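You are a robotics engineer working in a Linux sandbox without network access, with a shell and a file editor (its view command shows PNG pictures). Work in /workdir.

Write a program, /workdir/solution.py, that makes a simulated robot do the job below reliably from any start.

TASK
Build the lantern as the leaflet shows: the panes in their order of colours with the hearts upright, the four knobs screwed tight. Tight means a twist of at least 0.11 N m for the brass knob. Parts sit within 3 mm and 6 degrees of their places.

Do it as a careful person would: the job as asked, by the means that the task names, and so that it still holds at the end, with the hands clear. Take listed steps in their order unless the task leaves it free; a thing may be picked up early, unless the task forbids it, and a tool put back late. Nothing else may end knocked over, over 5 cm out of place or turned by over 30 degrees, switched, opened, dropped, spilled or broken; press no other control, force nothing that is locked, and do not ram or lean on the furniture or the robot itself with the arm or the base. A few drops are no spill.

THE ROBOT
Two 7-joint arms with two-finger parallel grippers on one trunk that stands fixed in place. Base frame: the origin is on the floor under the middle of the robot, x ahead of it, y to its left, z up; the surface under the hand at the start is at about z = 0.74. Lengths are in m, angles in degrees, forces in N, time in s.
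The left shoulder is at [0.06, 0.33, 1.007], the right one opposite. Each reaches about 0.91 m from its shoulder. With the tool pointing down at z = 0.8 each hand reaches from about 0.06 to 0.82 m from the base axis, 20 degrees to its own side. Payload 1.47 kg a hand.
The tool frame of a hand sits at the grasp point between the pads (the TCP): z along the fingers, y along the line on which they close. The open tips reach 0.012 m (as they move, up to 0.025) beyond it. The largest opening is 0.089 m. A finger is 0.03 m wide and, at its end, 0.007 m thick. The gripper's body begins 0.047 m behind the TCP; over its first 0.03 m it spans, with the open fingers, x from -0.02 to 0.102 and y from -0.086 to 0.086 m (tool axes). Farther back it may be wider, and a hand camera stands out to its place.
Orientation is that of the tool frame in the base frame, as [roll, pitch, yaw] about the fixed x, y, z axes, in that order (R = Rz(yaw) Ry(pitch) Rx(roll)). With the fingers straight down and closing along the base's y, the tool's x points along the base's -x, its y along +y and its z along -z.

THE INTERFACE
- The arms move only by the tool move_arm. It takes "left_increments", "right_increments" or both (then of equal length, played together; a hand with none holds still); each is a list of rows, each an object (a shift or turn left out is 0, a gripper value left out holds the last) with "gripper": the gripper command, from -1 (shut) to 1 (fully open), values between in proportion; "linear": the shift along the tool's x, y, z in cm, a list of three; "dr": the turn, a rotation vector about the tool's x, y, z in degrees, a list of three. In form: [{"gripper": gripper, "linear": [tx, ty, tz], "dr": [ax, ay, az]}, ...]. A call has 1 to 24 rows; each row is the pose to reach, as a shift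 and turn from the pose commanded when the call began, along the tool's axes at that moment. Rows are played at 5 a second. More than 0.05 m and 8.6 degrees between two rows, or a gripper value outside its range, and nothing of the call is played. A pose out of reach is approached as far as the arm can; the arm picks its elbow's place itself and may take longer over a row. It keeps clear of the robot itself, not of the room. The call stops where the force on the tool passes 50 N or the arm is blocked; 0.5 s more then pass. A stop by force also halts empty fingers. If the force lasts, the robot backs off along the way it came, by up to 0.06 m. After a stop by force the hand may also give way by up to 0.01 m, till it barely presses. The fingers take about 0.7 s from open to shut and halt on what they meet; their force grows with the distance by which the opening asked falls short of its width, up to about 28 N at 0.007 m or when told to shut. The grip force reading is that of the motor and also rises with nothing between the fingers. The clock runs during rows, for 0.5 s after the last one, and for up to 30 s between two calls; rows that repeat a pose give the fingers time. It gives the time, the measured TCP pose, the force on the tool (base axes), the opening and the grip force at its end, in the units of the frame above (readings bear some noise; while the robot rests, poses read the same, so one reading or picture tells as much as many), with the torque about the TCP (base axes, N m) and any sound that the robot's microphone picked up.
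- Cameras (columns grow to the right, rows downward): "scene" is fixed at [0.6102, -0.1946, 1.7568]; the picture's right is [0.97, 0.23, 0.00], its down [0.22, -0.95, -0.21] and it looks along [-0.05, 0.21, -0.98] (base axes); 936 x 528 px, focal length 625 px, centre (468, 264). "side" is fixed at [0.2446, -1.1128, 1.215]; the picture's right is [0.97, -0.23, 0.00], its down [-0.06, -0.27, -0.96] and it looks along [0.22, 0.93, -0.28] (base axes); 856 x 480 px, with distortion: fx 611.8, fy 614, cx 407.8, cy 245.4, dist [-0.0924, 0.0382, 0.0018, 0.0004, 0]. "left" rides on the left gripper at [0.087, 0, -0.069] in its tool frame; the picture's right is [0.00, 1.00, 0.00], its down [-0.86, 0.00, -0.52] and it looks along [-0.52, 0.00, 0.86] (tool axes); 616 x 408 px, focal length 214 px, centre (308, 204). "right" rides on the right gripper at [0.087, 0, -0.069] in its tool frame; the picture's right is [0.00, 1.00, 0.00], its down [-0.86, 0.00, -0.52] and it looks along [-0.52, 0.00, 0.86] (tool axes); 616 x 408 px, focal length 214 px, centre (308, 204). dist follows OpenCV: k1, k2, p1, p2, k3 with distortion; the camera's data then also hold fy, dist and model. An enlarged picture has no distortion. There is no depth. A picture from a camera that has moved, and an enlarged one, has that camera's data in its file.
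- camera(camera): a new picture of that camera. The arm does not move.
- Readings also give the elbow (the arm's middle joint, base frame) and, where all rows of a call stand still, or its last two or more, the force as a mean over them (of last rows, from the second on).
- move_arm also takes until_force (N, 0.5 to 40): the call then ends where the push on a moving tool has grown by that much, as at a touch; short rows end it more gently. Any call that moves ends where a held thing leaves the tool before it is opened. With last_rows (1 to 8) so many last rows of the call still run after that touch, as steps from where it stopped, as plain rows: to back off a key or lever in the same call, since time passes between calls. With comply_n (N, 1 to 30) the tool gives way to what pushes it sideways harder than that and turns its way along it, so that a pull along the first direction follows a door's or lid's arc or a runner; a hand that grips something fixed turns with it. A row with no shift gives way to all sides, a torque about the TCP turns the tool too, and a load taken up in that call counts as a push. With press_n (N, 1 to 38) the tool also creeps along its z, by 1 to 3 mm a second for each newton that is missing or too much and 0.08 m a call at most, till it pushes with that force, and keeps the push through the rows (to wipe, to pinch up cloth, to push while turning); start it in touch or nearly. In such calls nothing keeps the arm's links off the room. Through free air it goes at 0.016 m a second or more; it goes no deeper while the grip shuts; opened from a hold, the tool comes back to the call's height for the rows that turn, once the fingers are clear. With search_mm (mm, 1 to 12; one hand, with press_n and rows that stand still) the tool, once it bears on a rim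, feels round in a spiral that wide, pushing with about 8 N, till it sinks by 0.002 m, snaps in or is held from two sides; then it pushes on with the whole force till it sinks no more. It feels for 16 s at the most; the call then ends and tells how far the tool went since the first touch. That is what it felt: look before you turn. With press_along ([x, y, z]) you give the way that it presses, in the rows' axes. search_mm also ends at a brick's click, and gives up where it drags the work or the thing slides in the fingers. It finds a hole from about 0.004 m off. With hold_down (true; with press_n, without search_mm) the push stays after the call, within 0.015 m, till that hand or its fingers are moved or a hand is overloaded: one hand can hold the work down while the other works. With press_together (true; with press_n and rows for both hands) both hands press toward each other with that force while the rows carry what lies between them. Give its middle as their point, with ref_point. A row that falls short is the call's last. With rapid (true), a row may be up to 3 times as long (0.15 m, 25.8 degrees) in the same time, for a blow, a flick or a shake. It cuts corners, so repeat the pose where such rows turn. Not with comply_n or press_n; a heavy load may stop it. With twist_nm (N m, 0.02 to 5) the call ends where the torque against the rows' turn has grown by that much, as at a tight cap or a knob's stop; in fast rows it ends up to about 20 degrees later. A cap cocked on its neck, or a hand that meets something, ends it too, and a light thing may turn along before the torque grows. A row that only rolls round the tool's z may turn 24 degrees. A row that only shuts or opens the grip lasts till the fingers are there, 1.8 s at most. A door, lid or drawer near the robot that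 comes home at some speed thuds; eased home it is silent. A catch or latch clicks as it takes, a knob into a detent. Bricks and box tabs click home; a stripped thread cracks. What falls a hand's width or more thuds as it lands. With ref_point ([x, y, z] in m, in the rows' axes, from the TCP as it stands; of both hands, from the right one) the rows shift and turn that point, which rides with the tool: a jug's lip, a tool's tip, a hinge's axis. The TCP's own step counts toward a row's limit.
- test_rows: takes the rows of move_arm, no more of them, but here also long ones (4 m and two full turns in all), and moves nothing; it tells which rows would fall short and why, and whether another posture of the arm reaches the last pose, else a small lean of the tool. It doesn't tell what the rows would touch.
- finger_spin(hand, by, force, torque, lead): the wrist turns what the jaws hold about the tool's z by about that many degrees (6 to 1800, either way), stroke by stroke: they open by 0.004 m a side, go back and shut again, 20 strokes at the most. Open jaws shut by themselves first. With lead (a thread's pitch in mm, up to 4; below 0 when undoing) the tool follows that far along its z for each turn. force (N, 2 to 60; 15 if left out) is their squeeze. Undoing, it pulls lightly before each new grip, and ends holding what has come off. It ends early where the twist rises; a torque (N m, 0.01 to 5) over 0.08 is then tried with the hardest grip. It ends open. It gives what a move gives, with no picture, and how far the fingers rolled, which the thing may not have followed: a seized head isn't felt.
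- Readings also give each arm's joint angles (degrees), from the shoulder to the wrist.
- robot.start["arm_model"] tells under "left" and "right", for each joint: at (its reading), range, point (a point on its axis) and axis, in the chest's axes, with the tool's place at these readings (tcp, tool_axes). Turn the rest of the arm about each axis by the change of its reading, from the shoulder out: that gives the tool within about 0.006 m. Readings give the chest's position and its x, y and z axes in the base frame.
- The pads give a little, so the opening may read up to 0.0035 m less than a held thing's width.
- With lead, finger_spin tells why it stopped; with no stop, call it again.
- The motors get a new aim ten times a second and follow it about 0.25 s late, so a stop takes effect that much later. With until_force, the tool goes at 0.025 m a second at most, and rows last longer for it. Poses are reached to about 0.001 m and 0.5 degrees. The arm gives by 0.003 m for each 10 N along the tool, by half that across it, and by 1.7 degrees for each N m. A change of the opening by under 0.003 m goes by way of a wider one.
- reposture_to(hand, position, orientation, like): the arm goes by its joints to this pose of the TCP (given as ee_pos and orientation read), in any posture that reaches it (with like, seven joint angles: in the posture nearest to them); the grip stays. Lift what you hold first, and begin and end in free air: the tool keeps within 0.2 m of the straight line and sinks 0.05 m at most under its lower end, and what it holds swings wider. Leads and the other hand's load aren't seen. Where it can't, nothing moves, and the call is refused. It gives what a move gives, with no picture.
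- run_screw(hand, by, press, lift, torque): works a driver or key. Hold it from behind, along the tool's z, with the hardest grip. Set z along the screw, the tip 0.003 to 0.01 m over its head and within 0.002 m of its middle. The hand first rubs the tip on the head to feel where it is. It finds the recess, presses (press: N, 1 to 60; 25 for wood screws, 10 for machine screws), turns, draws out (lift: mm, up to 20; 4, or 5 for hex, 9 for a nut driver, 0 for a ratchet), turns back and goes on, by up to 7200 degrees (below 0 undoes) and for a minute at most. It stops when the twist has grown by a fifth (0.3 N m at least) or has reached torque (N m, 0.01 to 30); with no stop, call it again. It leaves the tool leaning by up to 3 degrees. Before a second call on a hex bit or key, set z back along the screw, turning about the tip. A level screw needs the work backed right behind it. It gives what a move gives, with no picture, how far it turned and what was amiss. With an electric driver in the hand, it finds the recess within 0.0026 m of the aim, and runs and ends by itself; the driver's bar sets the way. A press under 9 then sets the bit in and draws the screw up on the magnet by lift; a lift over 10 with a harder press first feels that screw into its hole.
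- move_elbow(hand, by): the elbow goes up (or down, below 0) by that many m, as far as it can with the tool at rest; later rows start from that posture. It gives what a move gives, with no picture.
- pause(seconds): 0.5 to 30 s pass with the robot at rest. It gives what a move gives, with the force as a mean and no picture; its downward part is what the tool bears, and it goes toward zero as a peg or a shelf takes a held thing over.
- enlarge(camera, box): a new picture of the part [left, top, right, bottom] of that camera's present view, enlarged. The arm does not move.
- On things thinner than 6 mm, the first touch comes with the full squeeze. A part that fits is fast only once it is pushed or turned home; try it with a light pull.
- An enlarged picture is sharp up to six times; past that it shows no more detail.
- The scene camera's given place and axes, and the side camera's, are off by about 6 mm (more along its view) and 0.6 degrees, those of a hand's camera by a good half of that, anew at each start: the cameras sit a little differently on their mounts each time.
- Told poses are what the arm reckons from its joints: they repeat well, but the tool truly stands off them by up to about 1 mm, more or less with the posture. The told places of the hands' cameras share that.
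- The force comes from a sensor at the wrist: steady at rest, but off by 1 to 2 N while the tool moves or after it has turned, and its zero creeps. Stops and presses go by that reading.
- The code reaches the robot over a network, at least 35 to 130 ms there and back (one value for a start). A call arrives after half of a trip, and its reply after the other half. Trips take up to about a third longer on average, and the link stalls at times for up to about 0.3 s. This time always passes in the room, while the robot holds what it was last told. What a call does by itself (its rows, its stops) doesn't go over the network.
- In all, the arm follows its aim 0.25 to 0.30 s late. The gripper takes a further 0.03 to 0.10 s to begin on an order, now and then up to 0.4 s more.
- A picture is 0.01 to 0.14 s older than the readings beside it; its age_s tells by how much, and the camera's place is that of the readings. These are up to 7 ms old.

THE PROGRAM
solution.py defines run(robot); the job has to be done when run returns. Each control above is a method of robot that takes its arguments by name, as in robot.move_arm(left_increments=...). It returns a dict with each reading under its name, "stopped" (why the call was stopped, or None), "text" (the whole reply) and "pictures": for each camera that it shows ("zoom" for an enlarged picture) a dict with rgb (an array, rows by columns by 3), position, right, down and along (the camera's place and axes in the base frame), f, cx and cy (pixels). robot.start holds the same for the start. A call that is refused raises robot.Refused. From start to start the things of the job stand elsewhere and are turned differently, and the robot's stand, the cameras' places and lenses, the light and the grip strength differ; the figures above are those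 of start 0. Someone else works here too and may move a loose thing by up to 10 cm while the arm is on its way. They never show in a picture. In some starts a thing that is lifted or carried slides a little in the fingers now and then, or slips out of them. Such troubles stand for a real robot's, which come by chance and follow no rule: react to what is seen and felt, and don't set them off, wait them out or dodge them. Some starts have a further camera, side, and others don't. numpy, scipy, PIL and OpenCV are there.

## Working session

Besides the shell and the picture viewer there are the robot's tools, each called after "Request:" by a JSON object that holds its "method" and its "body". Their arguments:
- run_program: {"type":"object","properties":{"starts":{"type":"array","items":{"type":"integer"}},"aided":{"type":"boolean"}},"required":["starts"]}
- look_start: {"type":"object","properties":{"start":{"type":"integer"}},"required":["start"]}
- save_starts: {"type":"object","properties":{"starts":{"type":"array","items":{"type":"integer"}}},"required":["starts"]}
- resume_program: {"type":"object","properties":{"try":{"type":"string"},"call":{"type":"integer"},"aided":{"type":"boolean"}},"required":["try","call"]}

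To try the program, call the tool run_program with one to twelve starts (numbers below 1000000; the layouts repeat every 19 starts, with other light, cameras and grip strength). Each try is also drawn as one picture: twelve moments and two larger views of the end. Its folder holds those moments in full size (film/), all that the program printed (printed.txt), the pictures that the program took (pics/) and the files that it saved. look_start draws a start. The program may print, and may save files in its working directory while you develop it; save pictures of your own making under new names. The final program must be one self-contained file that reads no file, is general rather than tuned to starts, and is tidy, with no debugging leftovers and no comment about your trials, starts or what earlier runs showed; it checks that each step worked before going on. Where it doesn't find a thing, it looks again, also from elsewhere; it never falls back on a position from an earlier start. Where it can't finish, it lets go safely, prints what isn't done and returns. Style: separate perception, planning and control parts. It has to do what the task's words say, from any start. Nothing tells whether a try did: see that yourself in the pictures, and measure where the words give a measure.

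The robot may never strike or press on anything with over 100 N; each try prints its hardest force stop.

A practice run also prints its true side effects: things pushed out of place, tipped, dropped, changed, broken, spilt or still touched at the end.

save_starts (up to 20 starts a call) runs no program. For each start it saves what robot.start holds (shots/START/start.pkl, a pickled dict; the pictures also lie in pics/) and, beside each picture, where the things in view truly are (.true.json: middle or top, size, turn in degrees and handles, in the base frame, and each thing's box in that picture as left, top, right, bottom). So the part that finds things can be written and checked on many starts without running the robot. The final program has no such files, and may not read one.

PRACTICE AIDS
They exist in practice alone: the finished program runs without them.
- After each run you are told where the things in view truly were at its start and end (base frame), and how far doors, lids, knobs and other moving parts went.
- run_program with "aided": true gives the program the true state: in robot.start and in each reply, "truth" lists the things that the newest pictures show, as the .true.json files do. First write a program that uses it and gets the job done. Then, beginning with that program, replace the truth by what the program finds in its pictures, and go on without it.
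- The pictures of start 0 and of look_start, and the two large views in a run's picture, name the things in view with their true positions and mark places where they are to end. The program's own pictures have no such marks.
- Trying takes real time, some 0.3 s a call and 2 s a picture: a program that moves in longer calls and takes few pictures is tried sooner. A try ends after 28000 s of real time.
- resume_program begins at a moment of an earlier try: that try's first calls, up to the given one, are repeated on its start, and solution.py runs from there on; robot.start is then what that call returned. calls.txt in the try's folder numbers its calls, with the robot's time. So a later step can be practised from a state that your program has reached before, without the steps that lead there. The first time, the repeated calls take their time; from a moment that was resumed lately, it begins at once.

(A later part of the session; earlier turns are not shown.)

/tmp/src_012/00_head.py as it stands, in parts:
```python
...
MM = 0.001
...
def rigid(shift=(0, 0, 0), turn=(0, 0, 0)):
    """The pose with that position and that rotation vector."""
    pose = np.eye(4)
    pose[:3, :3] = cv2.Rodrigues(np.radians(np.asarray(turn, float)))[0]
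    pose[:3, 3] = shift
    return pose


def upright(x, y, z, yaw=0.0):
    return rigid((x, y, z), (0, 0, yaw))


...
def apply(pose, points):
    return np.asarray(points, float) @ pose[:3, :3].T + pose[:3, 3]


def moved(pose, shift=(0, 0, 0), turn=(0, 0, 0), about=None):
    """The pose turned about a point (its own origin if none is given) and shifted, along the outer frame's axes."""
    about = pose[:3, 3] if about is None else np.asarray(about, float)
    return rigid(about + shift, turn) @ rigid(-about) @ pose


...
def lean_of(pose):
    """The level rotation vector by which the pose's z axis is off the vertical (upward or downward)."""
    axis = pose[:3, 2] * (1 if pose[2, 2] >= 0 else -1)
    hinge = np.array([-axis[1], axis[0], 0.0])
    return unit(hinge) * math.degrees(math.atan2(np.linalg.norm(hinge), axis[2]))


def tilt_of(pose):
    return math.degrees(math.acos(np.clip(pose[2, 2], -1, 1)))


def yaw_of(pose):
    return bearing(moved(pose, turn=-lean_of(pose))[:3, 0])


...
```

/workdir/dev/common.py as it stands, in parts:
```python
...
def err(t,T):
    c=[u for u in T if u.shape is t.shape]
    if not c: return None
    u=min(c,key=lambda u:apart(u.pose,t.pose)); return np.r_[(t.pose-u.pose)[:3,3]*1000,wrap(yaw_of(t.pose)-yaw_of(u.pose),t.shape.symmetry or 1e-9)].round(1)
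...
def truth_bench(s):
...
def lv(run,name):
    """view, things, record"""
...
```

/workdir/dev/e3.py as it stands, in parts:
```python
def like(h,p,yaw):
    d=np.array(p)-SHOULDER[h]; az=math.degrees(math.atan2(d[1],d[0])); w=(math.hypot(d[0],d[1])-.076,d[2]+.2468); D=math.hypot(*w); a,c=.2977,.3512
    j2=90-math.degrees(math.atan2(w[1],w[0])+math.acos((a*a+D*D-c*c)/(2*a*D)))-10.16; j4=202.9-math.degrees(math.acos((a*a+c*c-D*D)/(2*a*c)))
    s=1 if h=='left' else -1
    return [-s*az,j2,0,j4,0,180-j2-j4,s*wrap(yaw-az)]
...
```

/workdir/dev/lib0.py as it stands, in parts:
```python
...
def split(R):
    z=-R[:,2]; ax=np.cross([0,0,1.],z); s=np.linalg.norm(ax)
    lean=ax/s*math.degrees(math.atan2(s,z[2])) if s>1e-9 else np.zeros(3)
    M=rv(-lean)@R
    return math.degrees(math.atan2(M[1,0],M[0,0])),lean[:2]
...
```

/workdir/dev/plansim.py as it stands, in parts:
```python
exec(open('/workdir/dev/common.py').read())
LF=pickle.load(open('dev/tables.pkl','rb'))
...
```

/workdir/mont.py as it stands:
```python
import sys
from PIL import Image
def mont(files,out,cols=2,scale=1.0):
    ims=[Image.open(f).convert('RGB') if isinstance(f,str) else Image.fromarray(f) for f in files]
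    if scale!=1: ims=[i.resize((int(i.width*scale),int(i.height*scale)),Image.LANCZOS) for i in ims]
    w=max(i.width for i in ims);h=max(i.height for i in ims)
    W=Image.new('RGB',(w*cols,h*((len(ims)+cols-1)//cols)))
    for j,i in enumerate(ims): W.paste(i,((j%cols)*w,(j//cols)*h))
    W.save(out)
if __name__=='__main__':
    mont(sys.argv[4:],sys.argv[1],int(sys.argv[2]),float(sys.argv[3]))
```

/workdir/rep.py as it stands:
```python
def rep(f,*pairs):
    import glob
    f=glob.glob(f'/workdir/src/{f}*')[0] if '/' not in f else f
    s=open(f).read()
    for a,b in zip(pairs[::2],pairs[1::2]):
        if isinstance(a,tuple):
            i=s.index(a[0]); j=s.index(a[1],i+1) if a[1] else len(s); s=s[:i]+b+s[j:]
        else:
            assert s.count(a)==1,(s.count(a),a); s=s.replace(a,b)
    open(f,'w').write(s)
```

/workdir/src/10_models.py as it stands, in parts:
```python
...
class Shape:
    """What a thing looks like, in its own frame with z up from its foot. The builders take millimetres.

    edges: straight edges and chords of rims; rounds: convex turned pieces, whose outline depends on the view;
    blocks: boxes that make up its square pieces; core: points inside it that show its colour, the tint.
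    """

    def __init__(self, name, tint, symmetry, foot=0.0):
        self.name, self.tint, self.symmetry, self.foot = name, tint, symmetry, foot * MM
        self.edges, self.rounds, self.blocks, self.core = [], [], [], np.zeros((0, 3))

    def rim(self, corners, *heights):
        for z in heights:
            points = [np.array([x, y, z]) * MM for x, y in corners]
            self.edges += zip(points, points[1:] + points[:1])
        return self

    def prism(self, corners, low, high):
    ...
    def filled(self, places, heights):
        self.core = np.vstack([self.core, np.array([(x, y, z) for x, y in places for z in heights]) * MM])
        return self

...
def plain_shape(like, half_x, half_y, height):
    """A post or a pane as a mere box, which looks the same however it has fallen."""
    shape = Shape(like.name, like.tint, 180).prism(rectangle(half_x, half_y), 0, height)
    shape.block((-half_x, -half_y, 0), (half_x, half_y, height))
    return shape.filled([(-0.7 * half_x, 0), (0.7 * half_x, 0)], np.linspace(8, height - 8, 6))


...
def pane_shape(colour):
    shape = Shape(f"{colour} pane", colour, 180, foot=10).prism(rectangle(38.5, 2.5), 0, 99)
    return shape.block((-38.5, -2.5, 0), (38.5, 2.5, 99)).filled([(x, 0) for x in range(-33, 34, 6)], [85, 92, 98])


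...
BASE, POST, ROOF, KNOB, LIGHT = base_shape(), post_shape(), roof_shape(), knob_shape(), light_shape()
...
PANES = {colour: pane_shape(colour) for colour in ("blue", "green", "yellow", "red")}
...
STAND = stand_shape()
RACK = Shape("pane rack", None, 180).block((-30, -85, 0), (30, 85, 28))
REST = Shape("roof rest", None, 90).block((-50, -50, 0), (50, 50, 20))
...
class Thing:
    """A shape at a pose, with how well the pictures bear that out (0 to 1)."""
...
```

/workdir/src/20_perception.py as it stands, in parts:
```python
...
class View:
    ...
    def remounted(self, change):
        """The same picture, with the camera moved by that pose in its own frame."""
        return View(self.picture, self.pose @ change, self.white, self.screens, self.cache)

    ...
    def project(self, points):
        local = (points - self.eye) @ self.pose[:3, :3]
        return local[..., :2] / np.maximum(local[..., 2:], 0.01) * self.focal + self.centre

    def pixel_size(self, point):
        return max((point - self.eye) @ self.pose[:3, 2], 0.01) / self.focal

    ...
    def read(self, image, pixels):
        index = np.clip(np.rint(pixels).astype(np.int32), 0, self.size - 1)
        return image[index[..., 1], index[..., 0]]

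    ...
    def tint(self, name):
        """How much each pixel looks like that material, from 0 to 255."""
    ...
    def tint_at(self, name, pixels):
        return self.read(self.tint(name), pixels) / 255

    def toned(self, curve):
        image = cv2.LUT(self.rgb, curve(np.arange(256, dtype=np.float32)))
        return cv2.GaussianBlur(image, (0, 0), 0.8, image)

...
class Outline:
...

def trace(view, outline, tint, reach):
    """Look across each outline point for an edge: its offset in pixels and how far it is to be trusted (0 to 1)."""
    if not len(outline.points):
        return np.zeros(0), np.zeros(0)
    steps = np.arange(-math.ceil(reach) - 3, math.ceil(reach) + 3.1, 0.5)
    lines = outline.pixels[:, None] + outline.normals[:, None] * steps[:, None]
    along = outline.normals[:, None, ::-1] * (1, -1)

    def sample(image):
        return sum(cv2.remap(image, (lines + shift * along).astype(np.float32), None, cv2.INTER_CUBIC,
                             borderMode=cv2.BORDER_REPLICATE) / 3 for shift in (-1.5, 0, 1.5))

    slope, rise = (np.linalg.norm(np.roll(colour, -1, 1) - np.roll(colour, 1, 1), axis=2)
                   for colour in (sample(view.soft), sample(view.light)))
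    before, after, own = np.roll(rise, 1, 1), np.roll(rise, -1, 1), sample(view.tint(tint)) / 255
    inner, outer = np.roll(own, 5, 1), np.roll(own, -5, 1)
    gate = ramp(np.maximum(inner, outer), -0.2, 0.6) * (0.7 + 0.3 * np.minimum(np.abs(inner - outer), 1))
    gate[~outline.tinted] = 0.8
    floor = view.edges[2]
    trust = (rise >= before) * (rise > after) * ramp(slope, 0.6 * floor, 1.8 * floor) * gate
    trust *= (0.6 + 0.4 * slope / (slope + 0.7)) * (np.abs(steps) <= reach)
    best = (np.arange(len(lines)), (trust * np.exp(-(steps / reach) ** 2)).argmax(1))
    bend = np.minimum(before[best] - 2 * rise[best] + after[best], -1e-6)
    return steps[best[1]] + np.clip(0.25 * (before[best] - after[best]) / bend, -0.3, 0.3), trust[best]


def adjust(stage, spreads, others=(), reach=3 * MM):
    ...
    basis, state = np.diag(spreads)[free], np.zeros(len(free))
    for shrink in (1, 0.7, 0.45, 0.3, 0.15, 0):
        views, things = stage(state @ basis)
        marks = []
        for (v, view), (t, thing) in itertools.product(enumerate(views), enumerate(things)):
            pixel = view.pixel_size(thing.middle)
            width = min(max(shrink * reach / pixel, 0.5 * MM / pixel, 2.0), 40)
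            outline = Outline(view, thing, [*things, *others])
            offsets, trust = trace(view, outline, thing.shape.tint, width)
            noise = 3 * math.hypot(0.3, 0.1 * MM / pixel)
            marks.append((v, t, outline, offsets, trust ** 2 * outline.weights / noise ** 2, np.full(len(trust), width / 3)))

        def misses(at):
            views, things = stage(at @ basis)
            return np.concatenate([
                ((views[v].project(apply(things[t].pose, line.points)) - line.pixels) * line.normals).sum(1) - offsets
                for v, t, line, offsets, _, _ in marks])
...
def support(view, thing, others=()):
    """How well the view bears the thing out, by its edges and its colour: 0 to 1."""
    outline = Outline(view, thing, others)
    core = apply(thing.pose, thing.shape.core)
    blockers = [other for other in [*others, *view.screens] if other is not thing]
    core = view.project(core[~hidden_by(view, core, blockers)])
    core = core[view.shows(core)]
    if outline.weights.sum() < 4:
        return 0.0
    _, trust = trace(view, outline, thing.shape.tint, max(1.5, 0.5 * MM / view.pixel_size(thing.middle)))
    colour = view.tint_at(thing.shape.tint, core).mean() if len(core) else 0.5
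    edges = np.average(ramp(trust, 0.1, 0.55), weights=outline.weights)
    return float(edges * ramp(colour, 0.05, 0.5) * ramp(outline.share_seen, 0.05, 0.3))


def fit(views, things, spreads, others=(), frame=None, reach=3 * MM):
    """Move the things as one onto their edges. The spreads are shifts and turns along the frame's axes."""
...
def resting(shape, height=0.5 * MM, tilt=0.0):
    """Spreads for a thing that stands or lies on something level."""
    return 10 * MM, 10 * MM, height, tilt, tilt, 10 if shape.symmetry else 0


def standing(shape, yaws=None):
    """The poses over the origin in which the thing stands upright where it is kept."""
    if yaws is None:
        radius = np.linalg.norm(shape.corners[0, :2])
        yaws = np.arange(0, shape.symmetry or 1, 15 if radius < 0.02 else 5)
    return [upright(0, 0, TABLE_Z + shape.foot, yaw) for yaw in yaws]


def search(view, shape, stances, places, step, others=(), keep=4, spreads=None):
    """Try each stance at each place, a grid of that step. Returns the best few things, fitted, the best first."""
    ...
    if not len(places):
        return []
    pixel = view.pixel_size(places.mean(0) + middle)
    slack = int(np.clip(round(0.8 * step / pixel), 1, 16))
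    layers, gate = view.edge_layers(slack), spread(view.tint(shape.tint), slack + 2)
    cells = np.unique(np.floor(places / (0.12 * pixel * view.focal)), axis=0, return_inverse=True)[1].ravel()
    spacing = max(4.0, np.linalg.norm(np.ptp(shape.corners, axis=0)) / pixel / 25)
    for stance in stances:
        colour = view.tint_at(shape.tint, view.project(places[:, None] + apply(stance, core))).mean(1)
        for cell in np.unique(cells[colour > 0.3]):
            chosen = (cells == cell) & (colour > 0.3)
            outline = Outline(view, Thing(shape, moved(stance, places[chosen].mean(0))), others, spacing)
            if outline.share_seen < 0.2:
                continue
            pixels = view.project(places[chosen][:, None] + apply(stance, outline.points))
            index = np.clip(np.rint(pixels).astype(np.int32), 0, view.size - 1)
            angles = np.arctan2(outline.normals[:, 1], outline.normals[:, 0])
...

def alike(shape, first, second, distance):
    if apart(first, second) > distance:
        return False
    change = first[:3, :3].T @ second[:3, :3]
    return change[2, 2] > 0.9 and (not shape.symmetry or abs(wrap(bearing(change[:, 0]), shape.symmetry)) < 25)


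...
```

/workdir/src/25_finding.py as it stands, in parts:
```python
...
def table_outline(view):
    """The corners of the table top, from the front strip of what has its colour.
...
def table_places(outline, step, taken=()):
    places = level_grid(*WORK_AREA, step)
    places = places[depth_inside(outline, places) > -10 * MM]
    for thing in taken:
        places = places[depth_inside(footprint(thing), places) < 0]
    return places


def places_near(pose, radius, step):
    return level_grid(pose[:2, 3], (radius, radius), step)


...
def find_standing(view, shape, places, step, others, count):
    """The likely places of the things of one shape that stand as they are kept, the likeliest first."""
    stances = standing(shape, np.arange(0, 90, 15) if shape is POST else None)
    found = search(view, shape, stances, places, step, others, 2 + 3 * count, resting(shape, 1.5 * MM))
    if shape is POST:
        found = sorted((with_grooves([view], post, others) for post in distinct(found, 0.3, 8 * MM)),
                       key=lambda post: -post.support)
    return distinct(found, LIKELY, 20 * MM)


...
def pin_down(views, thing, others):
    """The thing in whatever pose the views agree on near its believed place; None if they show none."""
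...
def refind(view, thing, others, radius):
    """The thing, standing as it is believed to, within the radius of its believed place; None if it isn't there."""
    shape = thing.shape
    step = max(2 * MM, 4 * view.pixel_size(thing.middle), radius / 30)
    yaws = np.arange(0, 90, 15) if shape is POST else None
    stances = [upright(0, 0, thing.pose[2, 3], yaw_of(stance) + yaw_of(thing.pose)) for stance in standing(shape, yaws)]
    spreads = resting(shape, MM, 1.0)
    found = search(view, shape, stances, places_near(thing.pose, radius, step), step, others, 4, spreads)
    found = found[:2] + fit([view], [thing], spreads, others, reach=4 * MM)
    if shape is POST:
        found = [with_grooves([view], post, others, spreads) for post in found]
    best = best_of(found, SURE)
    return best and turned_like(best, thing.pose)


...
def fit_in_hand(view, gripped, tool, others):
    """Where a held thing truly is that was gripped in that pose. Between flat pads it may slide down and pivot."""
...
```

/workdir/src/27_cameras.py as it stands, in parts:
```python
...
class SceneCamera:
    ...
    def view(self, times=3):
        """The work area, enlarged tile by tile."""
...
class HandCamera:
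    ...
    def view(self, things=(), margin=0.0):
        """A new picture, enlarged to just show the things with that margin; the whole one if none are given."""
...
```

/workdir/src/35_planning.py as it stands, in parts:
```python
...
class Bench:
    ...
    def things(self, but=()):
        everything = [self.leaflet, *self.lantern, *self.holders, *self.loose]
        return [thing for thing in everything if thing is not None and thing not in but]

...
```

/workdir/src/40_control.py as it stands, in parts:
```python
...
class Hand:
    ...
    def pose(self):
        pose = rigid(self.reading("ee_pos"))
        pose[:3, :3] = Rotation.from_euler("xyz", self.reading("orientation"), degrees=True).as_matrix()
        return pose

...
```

```bash
cd /workdir && awk '/===== tighten back left/{p=1} p' runs/022_start382/log.txt | grep -v -e lantern -e settle | cut -c1-200 | head -120
```

```text
 744 #382 ===== tighten back left knob
 762 #389   feel True off [ 0.  -0.2  6.1] F [-0.5 -0.3  0.7] w 0.0
 764 #390 steady right [569.8 -0.4 892.2|51.2 20.0 -68.6] [ 0.1 -0.3 -0.1] F [-1.3 -1.   7.9]
 770 #394 sits True v074 [-0.1  0.3  0.4] 0.95
 780 #399   feel False off [-0.8  0.   0.2] F [ 0.1 -0.1  0.1] w 37.6
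 787 #403 roll False 328 -> j7 -151 j3 49 [573.9 113.5 896. ] F [-1.3  0.4 -0.3]
 798 #408 roll False 320 -> j7 -152 j3 49 [573.4 113.6 896. ] F [-0.3  2.4  0. ]
 809 #412 roll False 320 -> j7 -152 j3 48 [573.8 113.5 896.1] F [ 0.8  1.9 -0.2]
 821 #417 roll False 320 -> j7 -152 j3 48 [575.1 114.2 895.7] F [ 2.1  2.  -0.3]
 831 #421 roll False 320 -> j7 -152 j3 48 [574.5 114.3 895.9] F [1.9 2.4 0.1]
 843 #425 STOP stopped in row 17 (left hand): the torque grew by the amount asked; the commanded pose is now the measured one
 843 #426 roll True 319 -> j7 -146 j3 47 [574.8 114.8 895.8] F [2. 2. 0.]
 885 #427 STOP the twist at the wrist rose to the torque asked for
 885 #427 spin True 0.2 None [573.4 114.8 896.5] j7 -122
 885 #427 tight, helper [-0.5  0.9  8.5]
 888 #430 sits True v075 [ 0.1  0.4 -0. ] 0.97
 888 #430 ===== tighten front left knob
 899 #433 sits True v076 [-0.3  0.4  0.5] 0.96
 905 #436   feel False off [-0.6  0.3 -0.6] F [0.  0.1 0.4] w 37.6
 912 #439 roll False 330 -> j7 -161 j3 48 [490.2  83.  895.5] F [ 1.7 -0.8 -2.3]
 925 #443 roll False 328 -> j7 -161 j3 47 [489.7  83.  895.5] F [ 1.7 -0.6 -2.7]
 936 #447 roll False 329 -> j7 -161 j3 48 [490.   83.1 895.5] F [ 1.4 -1.1 -0.1]
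 948 #451 roll False 329 -> j7 -161 j3 45 [489.5  83.2 895.3] F [ 1.7 -0.3 -2.8]
 960 #455 roll False 329 -> j7 -161 j3 47 [489.8  83.3 895.8] F [-0.2  0.8 -0.1]
 971 #459 roll False 329 -> j7 -162 j3 45 [489.6  83.3 895.3] F [ 1.4 -0.3 -2.4]
 994 #460 spin False 0.2 None [489.9  83.4 894.6] j7 -152
1017 #461 STOP the twist at the wrist rose to the torque asked for
1017 #461 spin True 0.17 None [489.7  83.3 894.8] j7 -146
1017 #461 tight, helper [-1.1 -0.2  7.5]
1020 #464 sits True v077 [-0.4  0.2  0.3] 0.99
1020 #464 ===== tighten back right knob
1049 #474   feel True off [0.  0.2 5.8] F [ 0.1 -0.2  0.3] w 0.0
1051 #475 steady left [527.2 112.7 892.2|-51.5 -19.2 110.5] [ 0.   0.3 -0.3] F [-3.2  1.   7.8]
1060 #479 sits True v078 [ 0.2  0.2 -0. ] 0.98
1070 #484   feel False off [ 0.2 -0.2 -0.3] F [ 0.4 -0.2  0.2] w 38.0
1077 #487 STOP stopped in row 13 (right hand): the torque grew by the amount asked; the commanded pose is now the measured one
1078 #488 roll True 326 -> j7 -48 j3 36 [605.8  30.8 895.8] F [ 1.7  0.  -0.3]
1085 #489 spin False 0.2 None [606.9  31.2 896.2] j7 -157
1108 #490 spin False 0.17 None [606.5  31.1 896.1] j7 -149
1130 #491 spin False 0.14 None [606.4  30.2 895.8] j7 -141
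1141 #495 STOP stopped in row 12 (right hand): the torque grew by the amount asked; the commanded pose is now the measured one
1142 #496 roll True 316 -> j7 -35 j3 8 [606.4  30.4 895.8] F [2.2 0.9 0.1]
1149 #497 spin False 0.2 None [606.9  30.  895.5] j7 -140
1171 #498 spin False 0.17 None [606.   30.2 895.5] j7 -131
1194 #499 spin False 0.14 None [606.1  29.8 896.2] j7 -122
1205 #504 STOP stopped in row 11 (right hand): the torque grew by the amount asked; the commanded pose is now the measured one
1206 #505 roll True 317 -> j7 -22 j3 3 [606.8  30.3 896.1] F [ 2.8 -1.5  0.3]
1213 #506 spin False 0.2 None [607.   30.7 895.7] j7 -126
1236 #507 spin False 0.17 None [607.1  30.  896. ] j7 -117
1251 #508 spin False 0.14 None [606.9  29.9 896.2] j7 -164
1262 #513 STOP stopped in row 10 (right hand): the torque grew by the amount asked; the commanded pose is now the measured one
1263 #514 roll True 315 -> j7 -15 j3 6 [607.1  29.3 896. ] F [ 4.5  0.3 -0.1]
1270 #515 spin False 0.2 None [606.7  29.1 896.6] j7 -118
1293 #516 spin False 0.17 None [606.8  29.  896.5] j7 -109
1316 #517 STOP the twist at the wrist rose to the torque asked for
1316 #517 spin True 0.14 None [606.5  29.3 896.4] j7 -123
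1316 #517 tight, helper [ 0.  -1.   8.4]
1318 #520 sits True v079 [0.  0.1 0. ] 0.98
1318 #520 ===== tighten front right knob
1330 #523 sits True v080 [-0.3 -0.   0.6] 0.94
1336 #526   feel False off [ 0.1 -0.3  0.3] F [0.1 0.2 0.2] w 37.6
1343 #529 STOP stopped in row 12 (right hand): the torque grew by the amount asked; the commanded pose is now the measured one
1344 #530 roll True 317 -> j7 -51 j3 4 [522.   -2.7 896.2] F [-1.7  0.3  0.5]
1351 #531 spin False 0.2 None [522.9  -2.4 896.1] j7 -156
1374 #532 spin False 0.17 None [522.7  -2.  895.8] j7 -147
1396 #533 spin False 0.14 None [523.   -2.6 895.3] j7 -138
1407 #538 STOP stopped in row 10 (right hand): the torque grew by the amount asked; the commanded pose is now the measured one
1408 #539 roll True 321 -> j7 -4 j3 13 [522.5  -3.2 896.3] F [-2.  -3.   1.9]
1415 #540 spin False 0.2 None [523.2  -2.5 896.8] j7 -108
1430 #541 spin False 0.17 None [523.1  -2.9 896.9] j7 -157
1452 #542 spin False 0.14 None [522.6  -3.2 897.5] j7 -148
1462 #546 STOP stopped in row 11 (right hand): the torque grew by the amount asked; the commanded pose is now the measured one
1462 #547 roll True 321 -> j7 -12 j3 13 [522.8  -3.3 897.1] F [1.3 0.4 0.5]
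1470 #548 spin False 0.2 None [522.8  -3.1 896.9] j7 -117
1493 #549 spin False 0.17 None [522.3  -2.7 896.2] j7 -108
1508 #550 spin False 0.14 None [522.5  -3.6 895.9] j7 -156
1520 #555 STOP stopped in row 11 (right hand): the torque grew by the amount asked; the commanded pose is now the measured one
1520 #556 roll True 320 -> j7 -20 j3 12 [522.4  -3.7 896.3] F [-2.4 -3.   1.4]
1528 #557 spin False 0.2 None [524.1  -2.1 895.9] j7 -125
1550 #558 spin False 0.17 None [523.9  -3.6 896.6] j7 -116
1573 #559 spin False 0.14 None [524.   -3.8 897.2] j7 -107
1580 #563 STOP stopped in row 4 (right hand): the torque grew by the amount asked; the commanded pose is now the measured one
1581 #564 roll True 322 -> j7 129 j3 37 [524.   -3.3 896.6] F [1.  2.5 0. ]
1590 #565 spin False 0.2 None [523.7  -3.1 896.7] j7 25
1602 #566 STOP the twist at the wrist rose to the torque asked for
1602 #566 spin True 0.17 None [523.6  -3.3 896.9] j7 24
1602 #566 tight, helper [ 0.1 -0.9  8.8]
1604 #569 sits True v081 [-0.1 -0.   0.1] 0.97
```

```bash
cd /workdir && cp -r src /tmp/src_022 && cat > dev/panetest.py <<'E'
exec(open('/workdir/dev/common.py').read())
import re
mode=sys.argv[1]; rng=np.random.default_rng(0)
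for a in sys.argv[2:]: exec(a)
runs=[f.split('/')[1] for f in sorted(glob.glob('runs/0[12]*/log.txt')) if f>'runs/018']
if mode=='scene':
    for run in runs:
        n=int(run.split('start')[1])%19; Tr=[t for t in truth_bench(n).loose if t.shape in PANES.values()]
        v,T,r=lv(run,1); L=open(f'runs/{run}/log.txt').read(); c=re.findall(r'calib \[(.*?)\|(.*?)\]',L)[2]
        v=v.remounted(rigid(np.array(c[0].split(),float)*MM,np.array(c[1].split(),float))); tb=table_outline(v); out=[]; O=[]; t0=time.time()
        for s in PANES.values():
            f=find_standing(v,s,table_places(tb,3*MM),3*MM,O,1)[:1]; O+=f
            out.append('%4.1f/%.2f'%(np.linalg.norm(err(f[0],Tr)[:2]),f[0].support) if f else 'NONE')
        print(run,*out,'%.1fs'%(time.time()-t0),flush=True)
if mode=='refind':
    for run in runs:
        out=[]
        for name in re.findall(r'===== install \w+ pane\n.*? refind (v\d+)',open(f'runs/{run}/log.txt').read()):
            v,T,r=lv(run,name); t=min((x for x in T[r['nl']+1:] if x.shape in PANES.values()),key=lambda x:list(PANES.values()).index(x.shape)); O=[x for x in T if x is not t]
            Tr=[x for x in truth_bench(int(run.split('start')[1])%19).loose if x.shape is t.shape]; res=[]
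            for k in range(4):
                q=Thing(t.shape,Tr[0].pose@upright(rng.uniform(-15,15)*MM,rng.uniform(-6,6)*MM,0,rng.uniform(-3,3)))
                f=refind(v,q,O,18*MM); res.append((np.linalg.norm(err(f,Tr)[:2]),f.support) if f else (99,0))
            res=np.array(res); out.append('%d:%4.1f/%.2f'%((res[:,0]>3).sum(),res[:,0].max(),res[:,1].max()))
        if out: print(run,*out,flush=True)
E
(python3 dev/panetest.py scene > /tmp/s0.txt 2>&1 &  python3 dev/panetest.py refind > /tmp/r0.txt 2>&1; wait); cat /tmp/s0.txt /tmp/r0.txt
```

```text
018_start115  1.4/0.77  1.3/0.80  1.4/1.00  1.3/0.76 5.3s
018_start116  1.7/0.75  1.4/0.96  0.8/0.82  1.1/0.76 5.3s
018_start119  1.2/0.77  0.5/0.79  0.7/0.80  1.4/0.76 6.0s
018_start120  0.8/0.75  1.2/0.80  1.5/0.73  1.4/0.76 5.8s
019_start200  2.1/0.93  1.6/0.70  1.9/0.88  2.0/0.69 5.2s
019_start201  1.1/0.76  0.4/0.73  1.1/0.88  1.4/0.75 5.1s
019_start202  1.4/0.81  1.6/0.76  1.9/0.69  1.3/0.82 6.0s
019_start203  0.9/0.69  0.9/0.71  1.4/0.80  1.0/0.68 5.0s
019_start204  1.3/0.74  0.7/1.00  0.3/0.96  1.2/0.78 4.8s
019_start205  0.4/0.79  7.1/0.55  1.7/0.57  4.1/0.68 6.4s
019_start206  1.9/0.77  1.2/0.86  1.9/0.91  1.4/0.81 6.0s
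019_start207  0.6/0.77  0.5/0.82  0.5/0.79  0.1/0.93 7.3s
020_start208  0.4/0.72  0.1/0.68  0.7/0.88  0.8/0.71 5.8s
020_start209  2.0/0.96  1.9/0.75  1.8/0.83  2.2/0.73 5.9s
020_start210  0.7/0.80  0.7/0.75  0.7/0.79  0.7/0.80 6.7s
020_start211  0.9/0.81  0.4/0.80  1.2/0.70  1.5/0.80 7.1s
021_start212  0.7/0.80  0.6/0.83  6.8/0.69  1.1/0.97 7.2s
021_start213  1.1/0.81  1.3/0.82  1.0/0.82  1.1/0.81 6.9s
021_start214  1.5/0.75  0.7/0.78  1.1/0.81  1.7/0.79 6.3s
021_start215  1.1/0.66  0.9/0.75  0.8/0.80  4.8/0.63 5.6s
022_start380 12.2/0.59  0.6/0.69  1.0/0.88  1.1/0.70 5.0s
022_start381  1.6/0.68  1.1/0.82  1.3/0.82  1.3/0.82 6.4s
022_start382  1.4/0.75  1.3/0.75  0.6/0.80  0.6/0.74 5.5s
022_start383  0.6/0.70  5.3/0.71  4.3/0.55  7.1/0.61 6.5s
022_start384  0.8/0.69  0.4/0.99  0.8/0.93  0.5/0.71 5.5s
022_start385  1.2/0.74  0.6/0.79  0.9/0.86  1.6/0.74 5.8s
022_start386  2.9/0.60  1.2/0.84  1.3/0.83  0.7/0.85 6.1s
022_start387  1.5/0.80  0.6/0.83  0.8/0.82  1.4/0.86 6.4s
022_start388  1.8/0.77  1.9/0.79  1.9/0.94  1.9/0.99 5.5s
022_start389  6.3/0.54  0.4/1.00  0.3/0.96  0.4/0.76 3.9s
019_start201 0: 0.6/0.84 4:99.0/0.00 4:99.0/0.00
019_start202 0: 1.1/0.89 4:99.0/0.00 4:99.0/0.00
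019_start203 3: 3.3/0.71
019_start204 4:99.0/0.00 0: 1.0/0.93 0: 3.0/0.74 4:99.0/0.00
019_start206 0: 1.0/0.80
019_start207 3:99.0/0.79 0: 0.6/1.00 0: 1.1/0.97 0: 1.3/0.98
020_start208 0: 1.2/0.93 0: 0.2/0.98 1: 4.2/0.95 0: 0.9/0.95
020_start209 2:99.0/0.70 0: 0.4/0.93 0: 2.1/0.80 0: 2.7/0.79
020_start210 4:99.0/0.70 0: 1.5/0.93 3:99.0/0.62 0: 0.9/0.76
020_start211 0: 1.1/0.97 0: 0.6/0.99 0: 0.5/0.99 0: 0.5/0.99
021_start213 0: 2.1/0.77 0: 1.4/0.93
022_start380 4:99.0/0.00
022_start381 2:99.0/0.74 0: 1.1/0.89 1:99.0/0.69 0: 2.1/0.71
022_start382 0: 0.9/0.95 0: 0.4/1.00 0: 0.8/0.98 0: 0.9/0.95
022_start383 0: 0.5/0.90 0: 0.7/1.00 0: 0.7/0.99 0: 0.5/0.98
022_start384 2:99.0/0.80 0: 0.6/0.94 0: 0.8/0.78 0: 1.2/0.73
022_start385 0: 0.6/0.74 0: 1.7/0.87 0: 1.0/0.98 0: 0.9/0.99
022_start386 0: 0.9/0.91 0: 1.0/0.93 0: 0.8/1.00 0: 0.8/1.00
022_start387 0: 1.7/0.95 0: 1.6/0.91 0: 0.6/0.82 0: 0.8/0.80
022_start388 0: 2.1/0.76 0: 1.0/0.75 0: 1.2/0.93 1: 4.0/0.81
022_start389 0: 1.7/0.88 0: 2.9/0.91 0: 0.9/0.99 0: 0.7/1.00
```

```bash
cd /workdir && python3 - <<'E'
from rep import rep
rep('10','''    blocks: boxes that make up its square pieces; core: points inside it that show its colour, the tint.
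    """

    def __init__(self, name, tint, symmetry, foot=0.0):
        self.name, self.tint, self.symmetry, self.foot = name, tint, symmetry, foot * MM
''','''    blocks: boxes that make up its square pieces; core: points inside it that show its colour, the tint;
    gloss: how far an edge is trusted that lacks the tint, as on a face that mirrors its surroundings.
    """

    def __init__(self, name, tint, symmetry, foot=0.0, gloss=0.0):
        self.name, self.tint, self.symmetry, self.foot, self.gloss = name, tint, symmetry, foot * MM, gloss
''','Shape(like.name, like.tint, 180).prism','Shape(like.name, like.tint, 180, gloss=like.gloss).prism',
'colour, 180, foot=10)','colour, 180, foot=10, gloss=0.5)')
rep('20','def trace(view, outline, tint, reach):','def trace(view, outline, shape, reach):','sample(view.tint(tint)) / 255','sample(view.tint(shape.tint)) / 255',
'''    gate[~outline.tinted] = 0.8
''','''    gate = np.where(outline.tinted[:, None], np.maximum(gate, shape.gloss), 0.8)
''','trace(view, outline, thing.shape.tint, width)','trace(view, outline, thing.shape, width)','trace(view, outline, thing.shape.tint, max','trace(view, outline, thing.shape, max',
'''def alike(''','''def search_closely(view, things, others, spreads):
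    """Search again on a fine grid around the best two, since the fit of a thin thing is easily caught aside."""
    found = list(things)
    for thing in things[:2]:
        step, stance = max(1.5 * view.pixel_size(thing.middle), 0.8 * MM), moved(thing.pose, (*-thing.pose[:2, 3], 0))
        found += search(view, thing.shape, [stance], places_near(thing.pose, 25 * MM, step), step, others, 3, spreads)
    return sorted(found, key=lambda thing: -thing.support)


def alike(''')
rep('25','trace(view, outline, thing.shape.tint, max','trace(view, outline, thing.shape, max',
'''    stances = standing(shape, np.arange(0, 90, 15) if shape is POST else None)
    found = search(view, shape, stances, places, step, others, 2 + 3 * count, resting(shape, 1.5 * MM))
''','''    stances, spreads = standing(shape, np.arange(0, 90, 15) if shape is POST else None), resting(shape, 1.5 * MM)
    found = search(view, shape, stances, places, step, others, 2 + 3 * count, spreads)
    if shape in PANES.values():
        found = search_closely(view, found, others, spreads)
''','''    found = found[:2] + fit([view], [thing], spreads, others, reach=4 * MM)
''','''    found = fit([view], [thing], spreads, others, reach=4 * MM) + found[:2]
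    if shape in PANES.values():
        found = search_closely(view, found, others, spreads)
''')
E
grep -n 'trace(' src/* dev/*.py | cut -c1-140
(python3 dev/panetest.py scene > /tmp/s1.txt 2>&1 &  python3 dev/panetest.py refind > /tmp/r1.txt 2>&1; wait); cat /tmp/s1.txt /tmp/r1.txt
```

```text
src/20_perception.py:234:def trace(view, outline, shape, reach):
src/20_perception.py:275:            offsets, trust = trace(view, outline, thing.shape, width)
src/20_perception.py:305:    _, trust = trace(view, outline, thing.shape, max(1.5, 0.5 * MM / view.pixel_size(thing.middle)))
src/25_finding.py:246:    trust = trace(view, outline, thing.shape, max(1.5, 0.5 * MM / view.pixel_size(thing.middle)))[1]
018_start115  1.4/0.92  1.3/0.92  1.3/1.00  1.3/0.93 4.7s
018_start116  1.6/0.91  1.4/0.97  0.7/0.82  1.1/0.92 4.8s
018_start119  1.2/0.82  0.5/0.81  0.7/0.84  1.5/0.80 5.8s
018_start120  0.7/0.85  1.0/0.82  0.6/0.84  1.3/0.80 5.8s
019_start200  2.1/0.95  1.6/0.84  1.9/0.89  2.0/0.87 5.7s
019_start201  1.1/0.85  0.4/0.78  1.1/0.92  1.3/0.86 5.8s
019_start202  1.1/0.88  1.4/0.77  1.9/0.74  1.3/0.85 6.5s
019_start203  0.8/0.89  0.9/0.86  1.4/0.85  1.0/0.90 5.3s
019_start204  1.2/0.91  0.6/1.00  0.3/0.97  1.3/0.90 5.8s
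019_start205  0.4/0.94  0.1/0.81  0.9/0.86  0.5/0.90 6.9s
019_start206  1.9/0.81  1.2/0.96  1.9/0.95  1.4/0.86 5.7s
019_start207  0.6/0.82  0.6/0.88  0.5/0.80  0.1/0.96 6.9s
020_start208  0.4/0.89  0.1/0.81  0.6/0.93  0.7/0.88 5.4s
020_start209  2.0/0.98  2.1/0.91  1.8/0.85  1.9/0.91 4.9s
020_start210  0.8/0.89  0.6/0.80  0.6/0.87  0.8/0.83 6.3s
020_start211  0.8/0.89  0.4/0.82  1.2/0.80  1.4/0.84 6.5s
021_start212  0.7/0.86  0.9/0.85  1.2/0.86  1.4/0.99 7.8s
021_start213  1.1/0.88  1.4/0.84  1.2/0.87  1.1/0.87 6.8s
021_start214  1.5/0.85  0.9/0.80  1.1/0.88  1.7/0.84 7.1s
021_start215  1.0/0.78  0.9/0.79  0.9/0.88  4.7/0.82 6.5s
022_start380  0.9/0.91  0.6/0.85  1.0/0.92  1.1/0.89 5.4s
022_start381  1.7/0.84  1.1/0.85  1.3/0.90  1.3/0.86 7.0s
022_start382  1.4/0.87  1.4/0.80  0.6/0.82  0.7/0.89 6.9s
022_start383  0.6/0.81  5.2/0.86  1.5/0.81  1.0/0.87 7.7s
022_start384  0.4/0.90  0.4/0.99  0.7/0.95  0.6/0.89 6.8s
022_start385  1.2/0.84  0.7/0.83  0.9/0.91  1.6/0.85 6.5s
022_start386  1.0/0.86  1.1/0.89  1.1/0.88  0.7/0.91 7.3s
022_start387  1.6/0.86  0.7/0.91  1.1/0.87  1.4/0.88 7.7s
022_start388  1.8/0.91  1.9/0.90  1.9/0.98  1.9/0.99 6.3s
022_start389  0.6/0.91  0.4/1.00  0.3/0.98  0.4/0.91 5.5s
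019_start201 0: 0.7/0.93 4:99.0/0.00 4:99.0/0.00
019_start202 0: 1.2/0.94 4:99.0/0.00 4:99.0/0.00
019_start203 1: 3.1/0.86
019_start204 3:99.0/0.92 0: 1.2/0.97 0: 0.6/0.83 4:99.0/0.00
019_start206 0: 1.0/0.91
019_start207 0: 0.8/0.93 0: 0.9/1.00 0: 1.1/0.98 0: 1.6/0.99
020_start208 0: 1.0/0.95 0: 0.2/0.98 0: 0.6/0.97 0: 0.9/0.96
020_start209 0: 2.8/0.90 0: 0.4/0.96 0: 1.6/0.87 0: 1.8/0.91
020_start210 0: 0.9/0.91 0: 1.7/0.97 0: 0.8/0.85 0: 0.9/0.87
020_start211 0: 1.1/0.98 0: 0.6/1.00 0: 0.5/0.99 0: 0.5/0.99
021_start213 2: 4.5/0.92 0: 1.9/0.96
022_start380 4:99.0/0.00
022_start381 0: 1.6/0.88 0: 1.2/0.95 0: 0.5/0.83 0: 0.5/0.81
022_start382 0: 0.9/0.95 0: 0.5/1.00 0: 0.9/0.99 0: 1.2/0.97
022_start383 0: 0.4/0.95 0: 0.8/1.00 0: 0.6/0.99 0: 0.4/0.99
022_start384 0: 0.6/0.93 0: 0.9/0.97 0: 0.9/0.86 0: 1.3/0.86
022_start385 0: 0.7/0.90 0: 1.2/0.93 0: 1.0/0.98 0: 0.9/0.99
022_start386 0: 0.9/0.95 0: 1.2/0.97 0: 0.8/1.00 0: 0.8/1.00
022_start387 0: 2.2/0.98 0: 1.8/0.95 0: 0.7/0.86 0: 0.9/0.84
022_start388 0: 0.7/0.92 0: 0.8/0.86 0: 1.3/0.95 0: 1.8/0.84
022_start389 0: 1.6/0.92 0: 1.4/0.94 0: 0.8/0.99 0: 0.7/1.00
```

```bash
cd /workdir && cat > /tmp/a.py <<'E'
exec(open('/workdir/dev/common.py').read())
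B=PANES['blue']; _fit=fit
def fit(views,things,*a,**k):
    r=_fit(views,things,*a,**k); print('   ',things[0].pose[:3,3]*1000,round(yaw_of(things[0].pose),1),'->',r[0].pose[:3,3]*1000,round(yaw_of(r[0].pose),1),lean_of(r[0].pose)[:2],round(r[0].support,2)); return r
v,T,r=lv('022_start380',32); t=[x for x in T if x.shape is B][0]; O=[x for x in T if x is not t]
print(refind(v,t,O,18*MM))
t.pose=upright(.628,-.183,.75,102)
print(refind(v,t,O,18*MM))
print([x.shape.name for x in T],r['nl'])
E
python3 /tmp/a.py; grep -A1 '===== install .* pane' runs/019_start20[124]/log.txt | grep refind | cut -c1-150
```

```text
    [ 631.42 -178.65  750.  ] 102.3 -> [ 631.06 -177.94  750.  ] 102.2 [0.49 0.31] 0.44
    [ 629.42 -172.65  750.  ] -82.7 -> [ 627.8  -172.77  750.16] -82.5 [0.29 0.21] 0.34
    [ 631.42 -184.65  750.  ] 107.3 -> [ 630.02 -183.73  749.94] 106.9 [ 0.12 -0.01] 0.35
    [ 627.42 -166.65  750.  ] -82.7 -> [ 627.75 -169.15  749.9 ] -84.7 [-0.09 -0.01] 0.33
    [ 625.42 -172.65  750.  ] 102.3 -> [ 625.13 -173.05  749.94] 102.1 [0.16 0.13] 0.6
    [ 631.53 -179.45  749.94] 102.1 -> [ 631.61 -179.41  749.95] 102.0 [0.11 0.11] 0.48
    [ 630.73 -177.05  749.94] 102.1 -> [ 631.21 -177.35  749.96] 102.0 [0.04 0.07] 0.38
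    [ 630.73 -174.65  749.94] 102.1 -> [ 630.39 -173.49  749.92] 102.0 [0.1  0.09] 0.44
    [ 631.06 -178.74  750.  ] 102.2 -> [ 631.58 -179.34  750.02] 102.1 [0.17 0.11] 0.48
    [ 630.26 -174.74  750.  ] 102.2 -> [ 630.48 -173.22  749.92] 102.1 [0.33 0.06] 0.45
    [ 631.86 -181.14  750.  ] 102.2 -> [ 631.78 -180.66  750.07] 102.0 [0.03 0.11] 0.41
None
    [ 630. -179.  750.] 107.0 -> [ 630.05 -179.55  749.9 ] 106.3 [ 0.21 -0.42] 0.4
    [ 628. -169.  750.] -83.0 -> [ 627.64 -171.34  749.96] -83.7 [0.   0.04] 0.36
    [ 632. -185.  750.] 107.0 -> [ 630.53 -181.85  749.99] 106.3 [-0.03 -0.48] 0.34
    [ 634. -195.  750.] 102.0 -> [ 634.97 -195.58  750.05] 102.0 [0.05 0.11] 0.3
    [ 628. -183.  750.] 102.0 -> [ 627.87 -181.79  749.44] 102.0 [ 0.08 -0.27] 0.89
    [ 632.67 -179.39  749.44] 102.0 -> [ 632.71 -178.88  749.45] 102.1 [ 0.32 -0.41] 0.47
    [ 631.07 -172.19  749.44] 102.0 -> [ 630.82 -172.51  749.29] 102.0 [ 0.13 -0.1 ] 0.44
    [ 631.87 -176.99  749.44] 102.0 -> [ 632.47 -177.54  749.45] 102.0 [ 0.25 -0.45] 0.43
    [ 630.85 -179.55  749.9 ] 106.3 -> [ 630.73 -179.32  749.7 ] 105.3 [ 0.19 -0.32] 0.44
    [ 632.45 -177.95  749.9 ] 106.3 -> [ 631.38 -178.72  750.13] 106.5 [0.02 0.04] 0.4
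    [ 630.85 -181.95  749.9 ] 106.3 -> [ 630.71 -181.48  749.9 ] 106.3 [ 0.19 -0.55] 0.35
<__main__.Thing object at 0x7fd7423c45f0>
['leaflet', 'base', 'post', 'post', 'post', 'post', 'tea light', 'roof rest', 'post stand', 'pane rack', 'roof frame', 'blue pane', 'green pane', 'yellow pane', 'red pane', 'knob', 'knob', 'knob', 'knob'] 6
runs/019_start201/log.txt- 400 #170 refind v038 blue pane [747.7 -149.5 749.0|-0.2 -0.1 93.7] 0.83 [ 0.4 -0.4 -1. ]
runs/019_start201/log.txt- 839 #345 refind v077 green pane [658.0 -156.4 748.9|0.1 -0.2 93.7] 0.91 [ 0.5  0.9 -1.1]
runs/019_start201/log.txt- 887 #368 refind v081 yellow pane [611.7 -160.8 749.6|0.2 0.3 94.0] 0.79 [-1.   0.1 -0.4]
runs/019_start202/log.txt- 600 #254 refind v052 blue pane [631.0 -14.5 749.6|0.2 0.4 83.4] 0.89 [ 0.1 -0.3 -0.4]
runs/019_start202/log.txt- 855 #366 refind v073 green pane [541.4 -4.3 749.7|0.5 0.4 83.4] 0.85 [ 0.   0.1 -0.3]
runs/019_start202/log.txt- 899 #388 refind v077 yellow pane [497.2 0.7 749.7|0.1 0.2 83.5] 0.75 [ 0.9  0.2 -0.3]
runs/019_start204/log.txt- 327 #144 refind v032 blue pane [639.9 -152.7 749.9|-0.3 -0.3 94.8] 0.76 [ 1.  -0.4 -0.1]
runs/019_start204/log.txt- 368 #165 refind v036 green pane [550.3 -160.0 749.5|0.1 -0.2 94.8] 0.93 [ 0.8  0.4 -0.5]
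runs/019_start204/log.txt- 410 #185 refind v040 yellow pane [504.5 -164.8 749.5|0.1 0.1 95.1] 0.74 [-0.2  0.2 -0.5]
runs/019_start204/log.txt- 736 #308 refind v061 red pane [594.9 -156.1 749.1|-0.0 -0.2 94.7] 0.96 [ 0.9  0.1 -0.9]
```

```bash
cd /workdir && python3 - <<'E'
from rep import rep
rep('10','''    return shape.filled([(-0.7 * half_x, 0), (0.7 * half_x, 0)], np.linspace(8, height - 8, 6))
''','''    if like.gloss:
        return shape.filled([(x, 0) for x in np.linspace(2 - half_x, half_x - 2, 4)], [1, 25, height - 25, height - 1])
    return shape.filled([(-0.7 * half_x, 0), (0.7 * half_x, 0)], np.linspace(8, height - 8, 6))
''','for x in range(-33, 34, 6)]','for x in range(-33, 34, 11)]')
rep('20','''    def toned(''','''    def colour_match(self, shape, pixels):
        """How well those pixels of a shape's core, listed along the last axis but one, show its tint."""
        return self.tint_at(shape.tint, pixels).mean(-1) / (1 - shape.gloss)

    def toned(''','view.tint_at(thing.shape.tint, core).mean() if','view.colour_match(thing.shape, core) if',
'view.tint_at(shape.tint, view.project(places[:, None] + apply(stance, core))).mean(1)','view.colour_match(shape, view.project(places[:, None] + apply(stance, core)))')
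E
cat >> dev/panetest.py <<'E'
if mode=='pin':
    for run in runs:
        for m in re.finditer(r'pin_down (v\d+) (v\d+)? ?(\w+) pane (\[.*?\]) \S+ -> (.*)',open(f'runs/{run}/log.txt').read()):
            vs=[lv(run,n) for n in m.group(1,2) if n]; T=vs[0][1]; t=[x for x in T[vs[0][2]['nl']+1:] if x.shape is PANES[m.group(3)]][0]; t0=time.time()
            f=pin_down([x[0] for x in vs],t,[x for x in T if x is not t and x.shape not in(RACK,STAND,REST)])
            print(run,m.group(1),m.group(5),'NOW',f and (f.pose[:3,3]*1000,round(tilt_of(f.pose)),round(f.support,2)),'%.0fs'%(time.time()-t0),flush=True)
if mode=='hand':
    for run in runs:
        out=[]
        for m in re.finditer(r'inhand (v\d+) d \[(.*?)\] \[(.*?)\] (\S+)',open(f'runs/{run}/log.txt').read()):
            v,T,r=lv(run,m.group(1))
            if 'pane' not in r['load'][0]: continue
            g=Thing(ALL[r['load'][0]],r['tool']@r['load'][1]); res=[]
            for gl in (0,.5):
                g.shape.gloss=gl; res.append(fit_in_hand(v,g,r['tool'],T))
            out.append('%s %.1f %.2f/%.2f'%(m.group(1),np.linalg.norm((res[0].pose-res[1].pose)[:3,3])*1000,res[0].support,res[1].support))
        if out: print(run,*out,sep='  ',flush=True)
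E
( (python3 dev/panetest.py scene; python3 dev/panetest.py hand) > /tmp/s1.txt 2>&1 &  (python3 dev/panetest.py refind; python3 dev/panetest.py pin) > /tmp/r1.txt 2>&1; wait); cat /tmp/s1.txt /tmp/r1.txt
```

```text
Still running in the background as job /tmp/bash_jobs.1000/98b220c343a6 (pid 11589).
```

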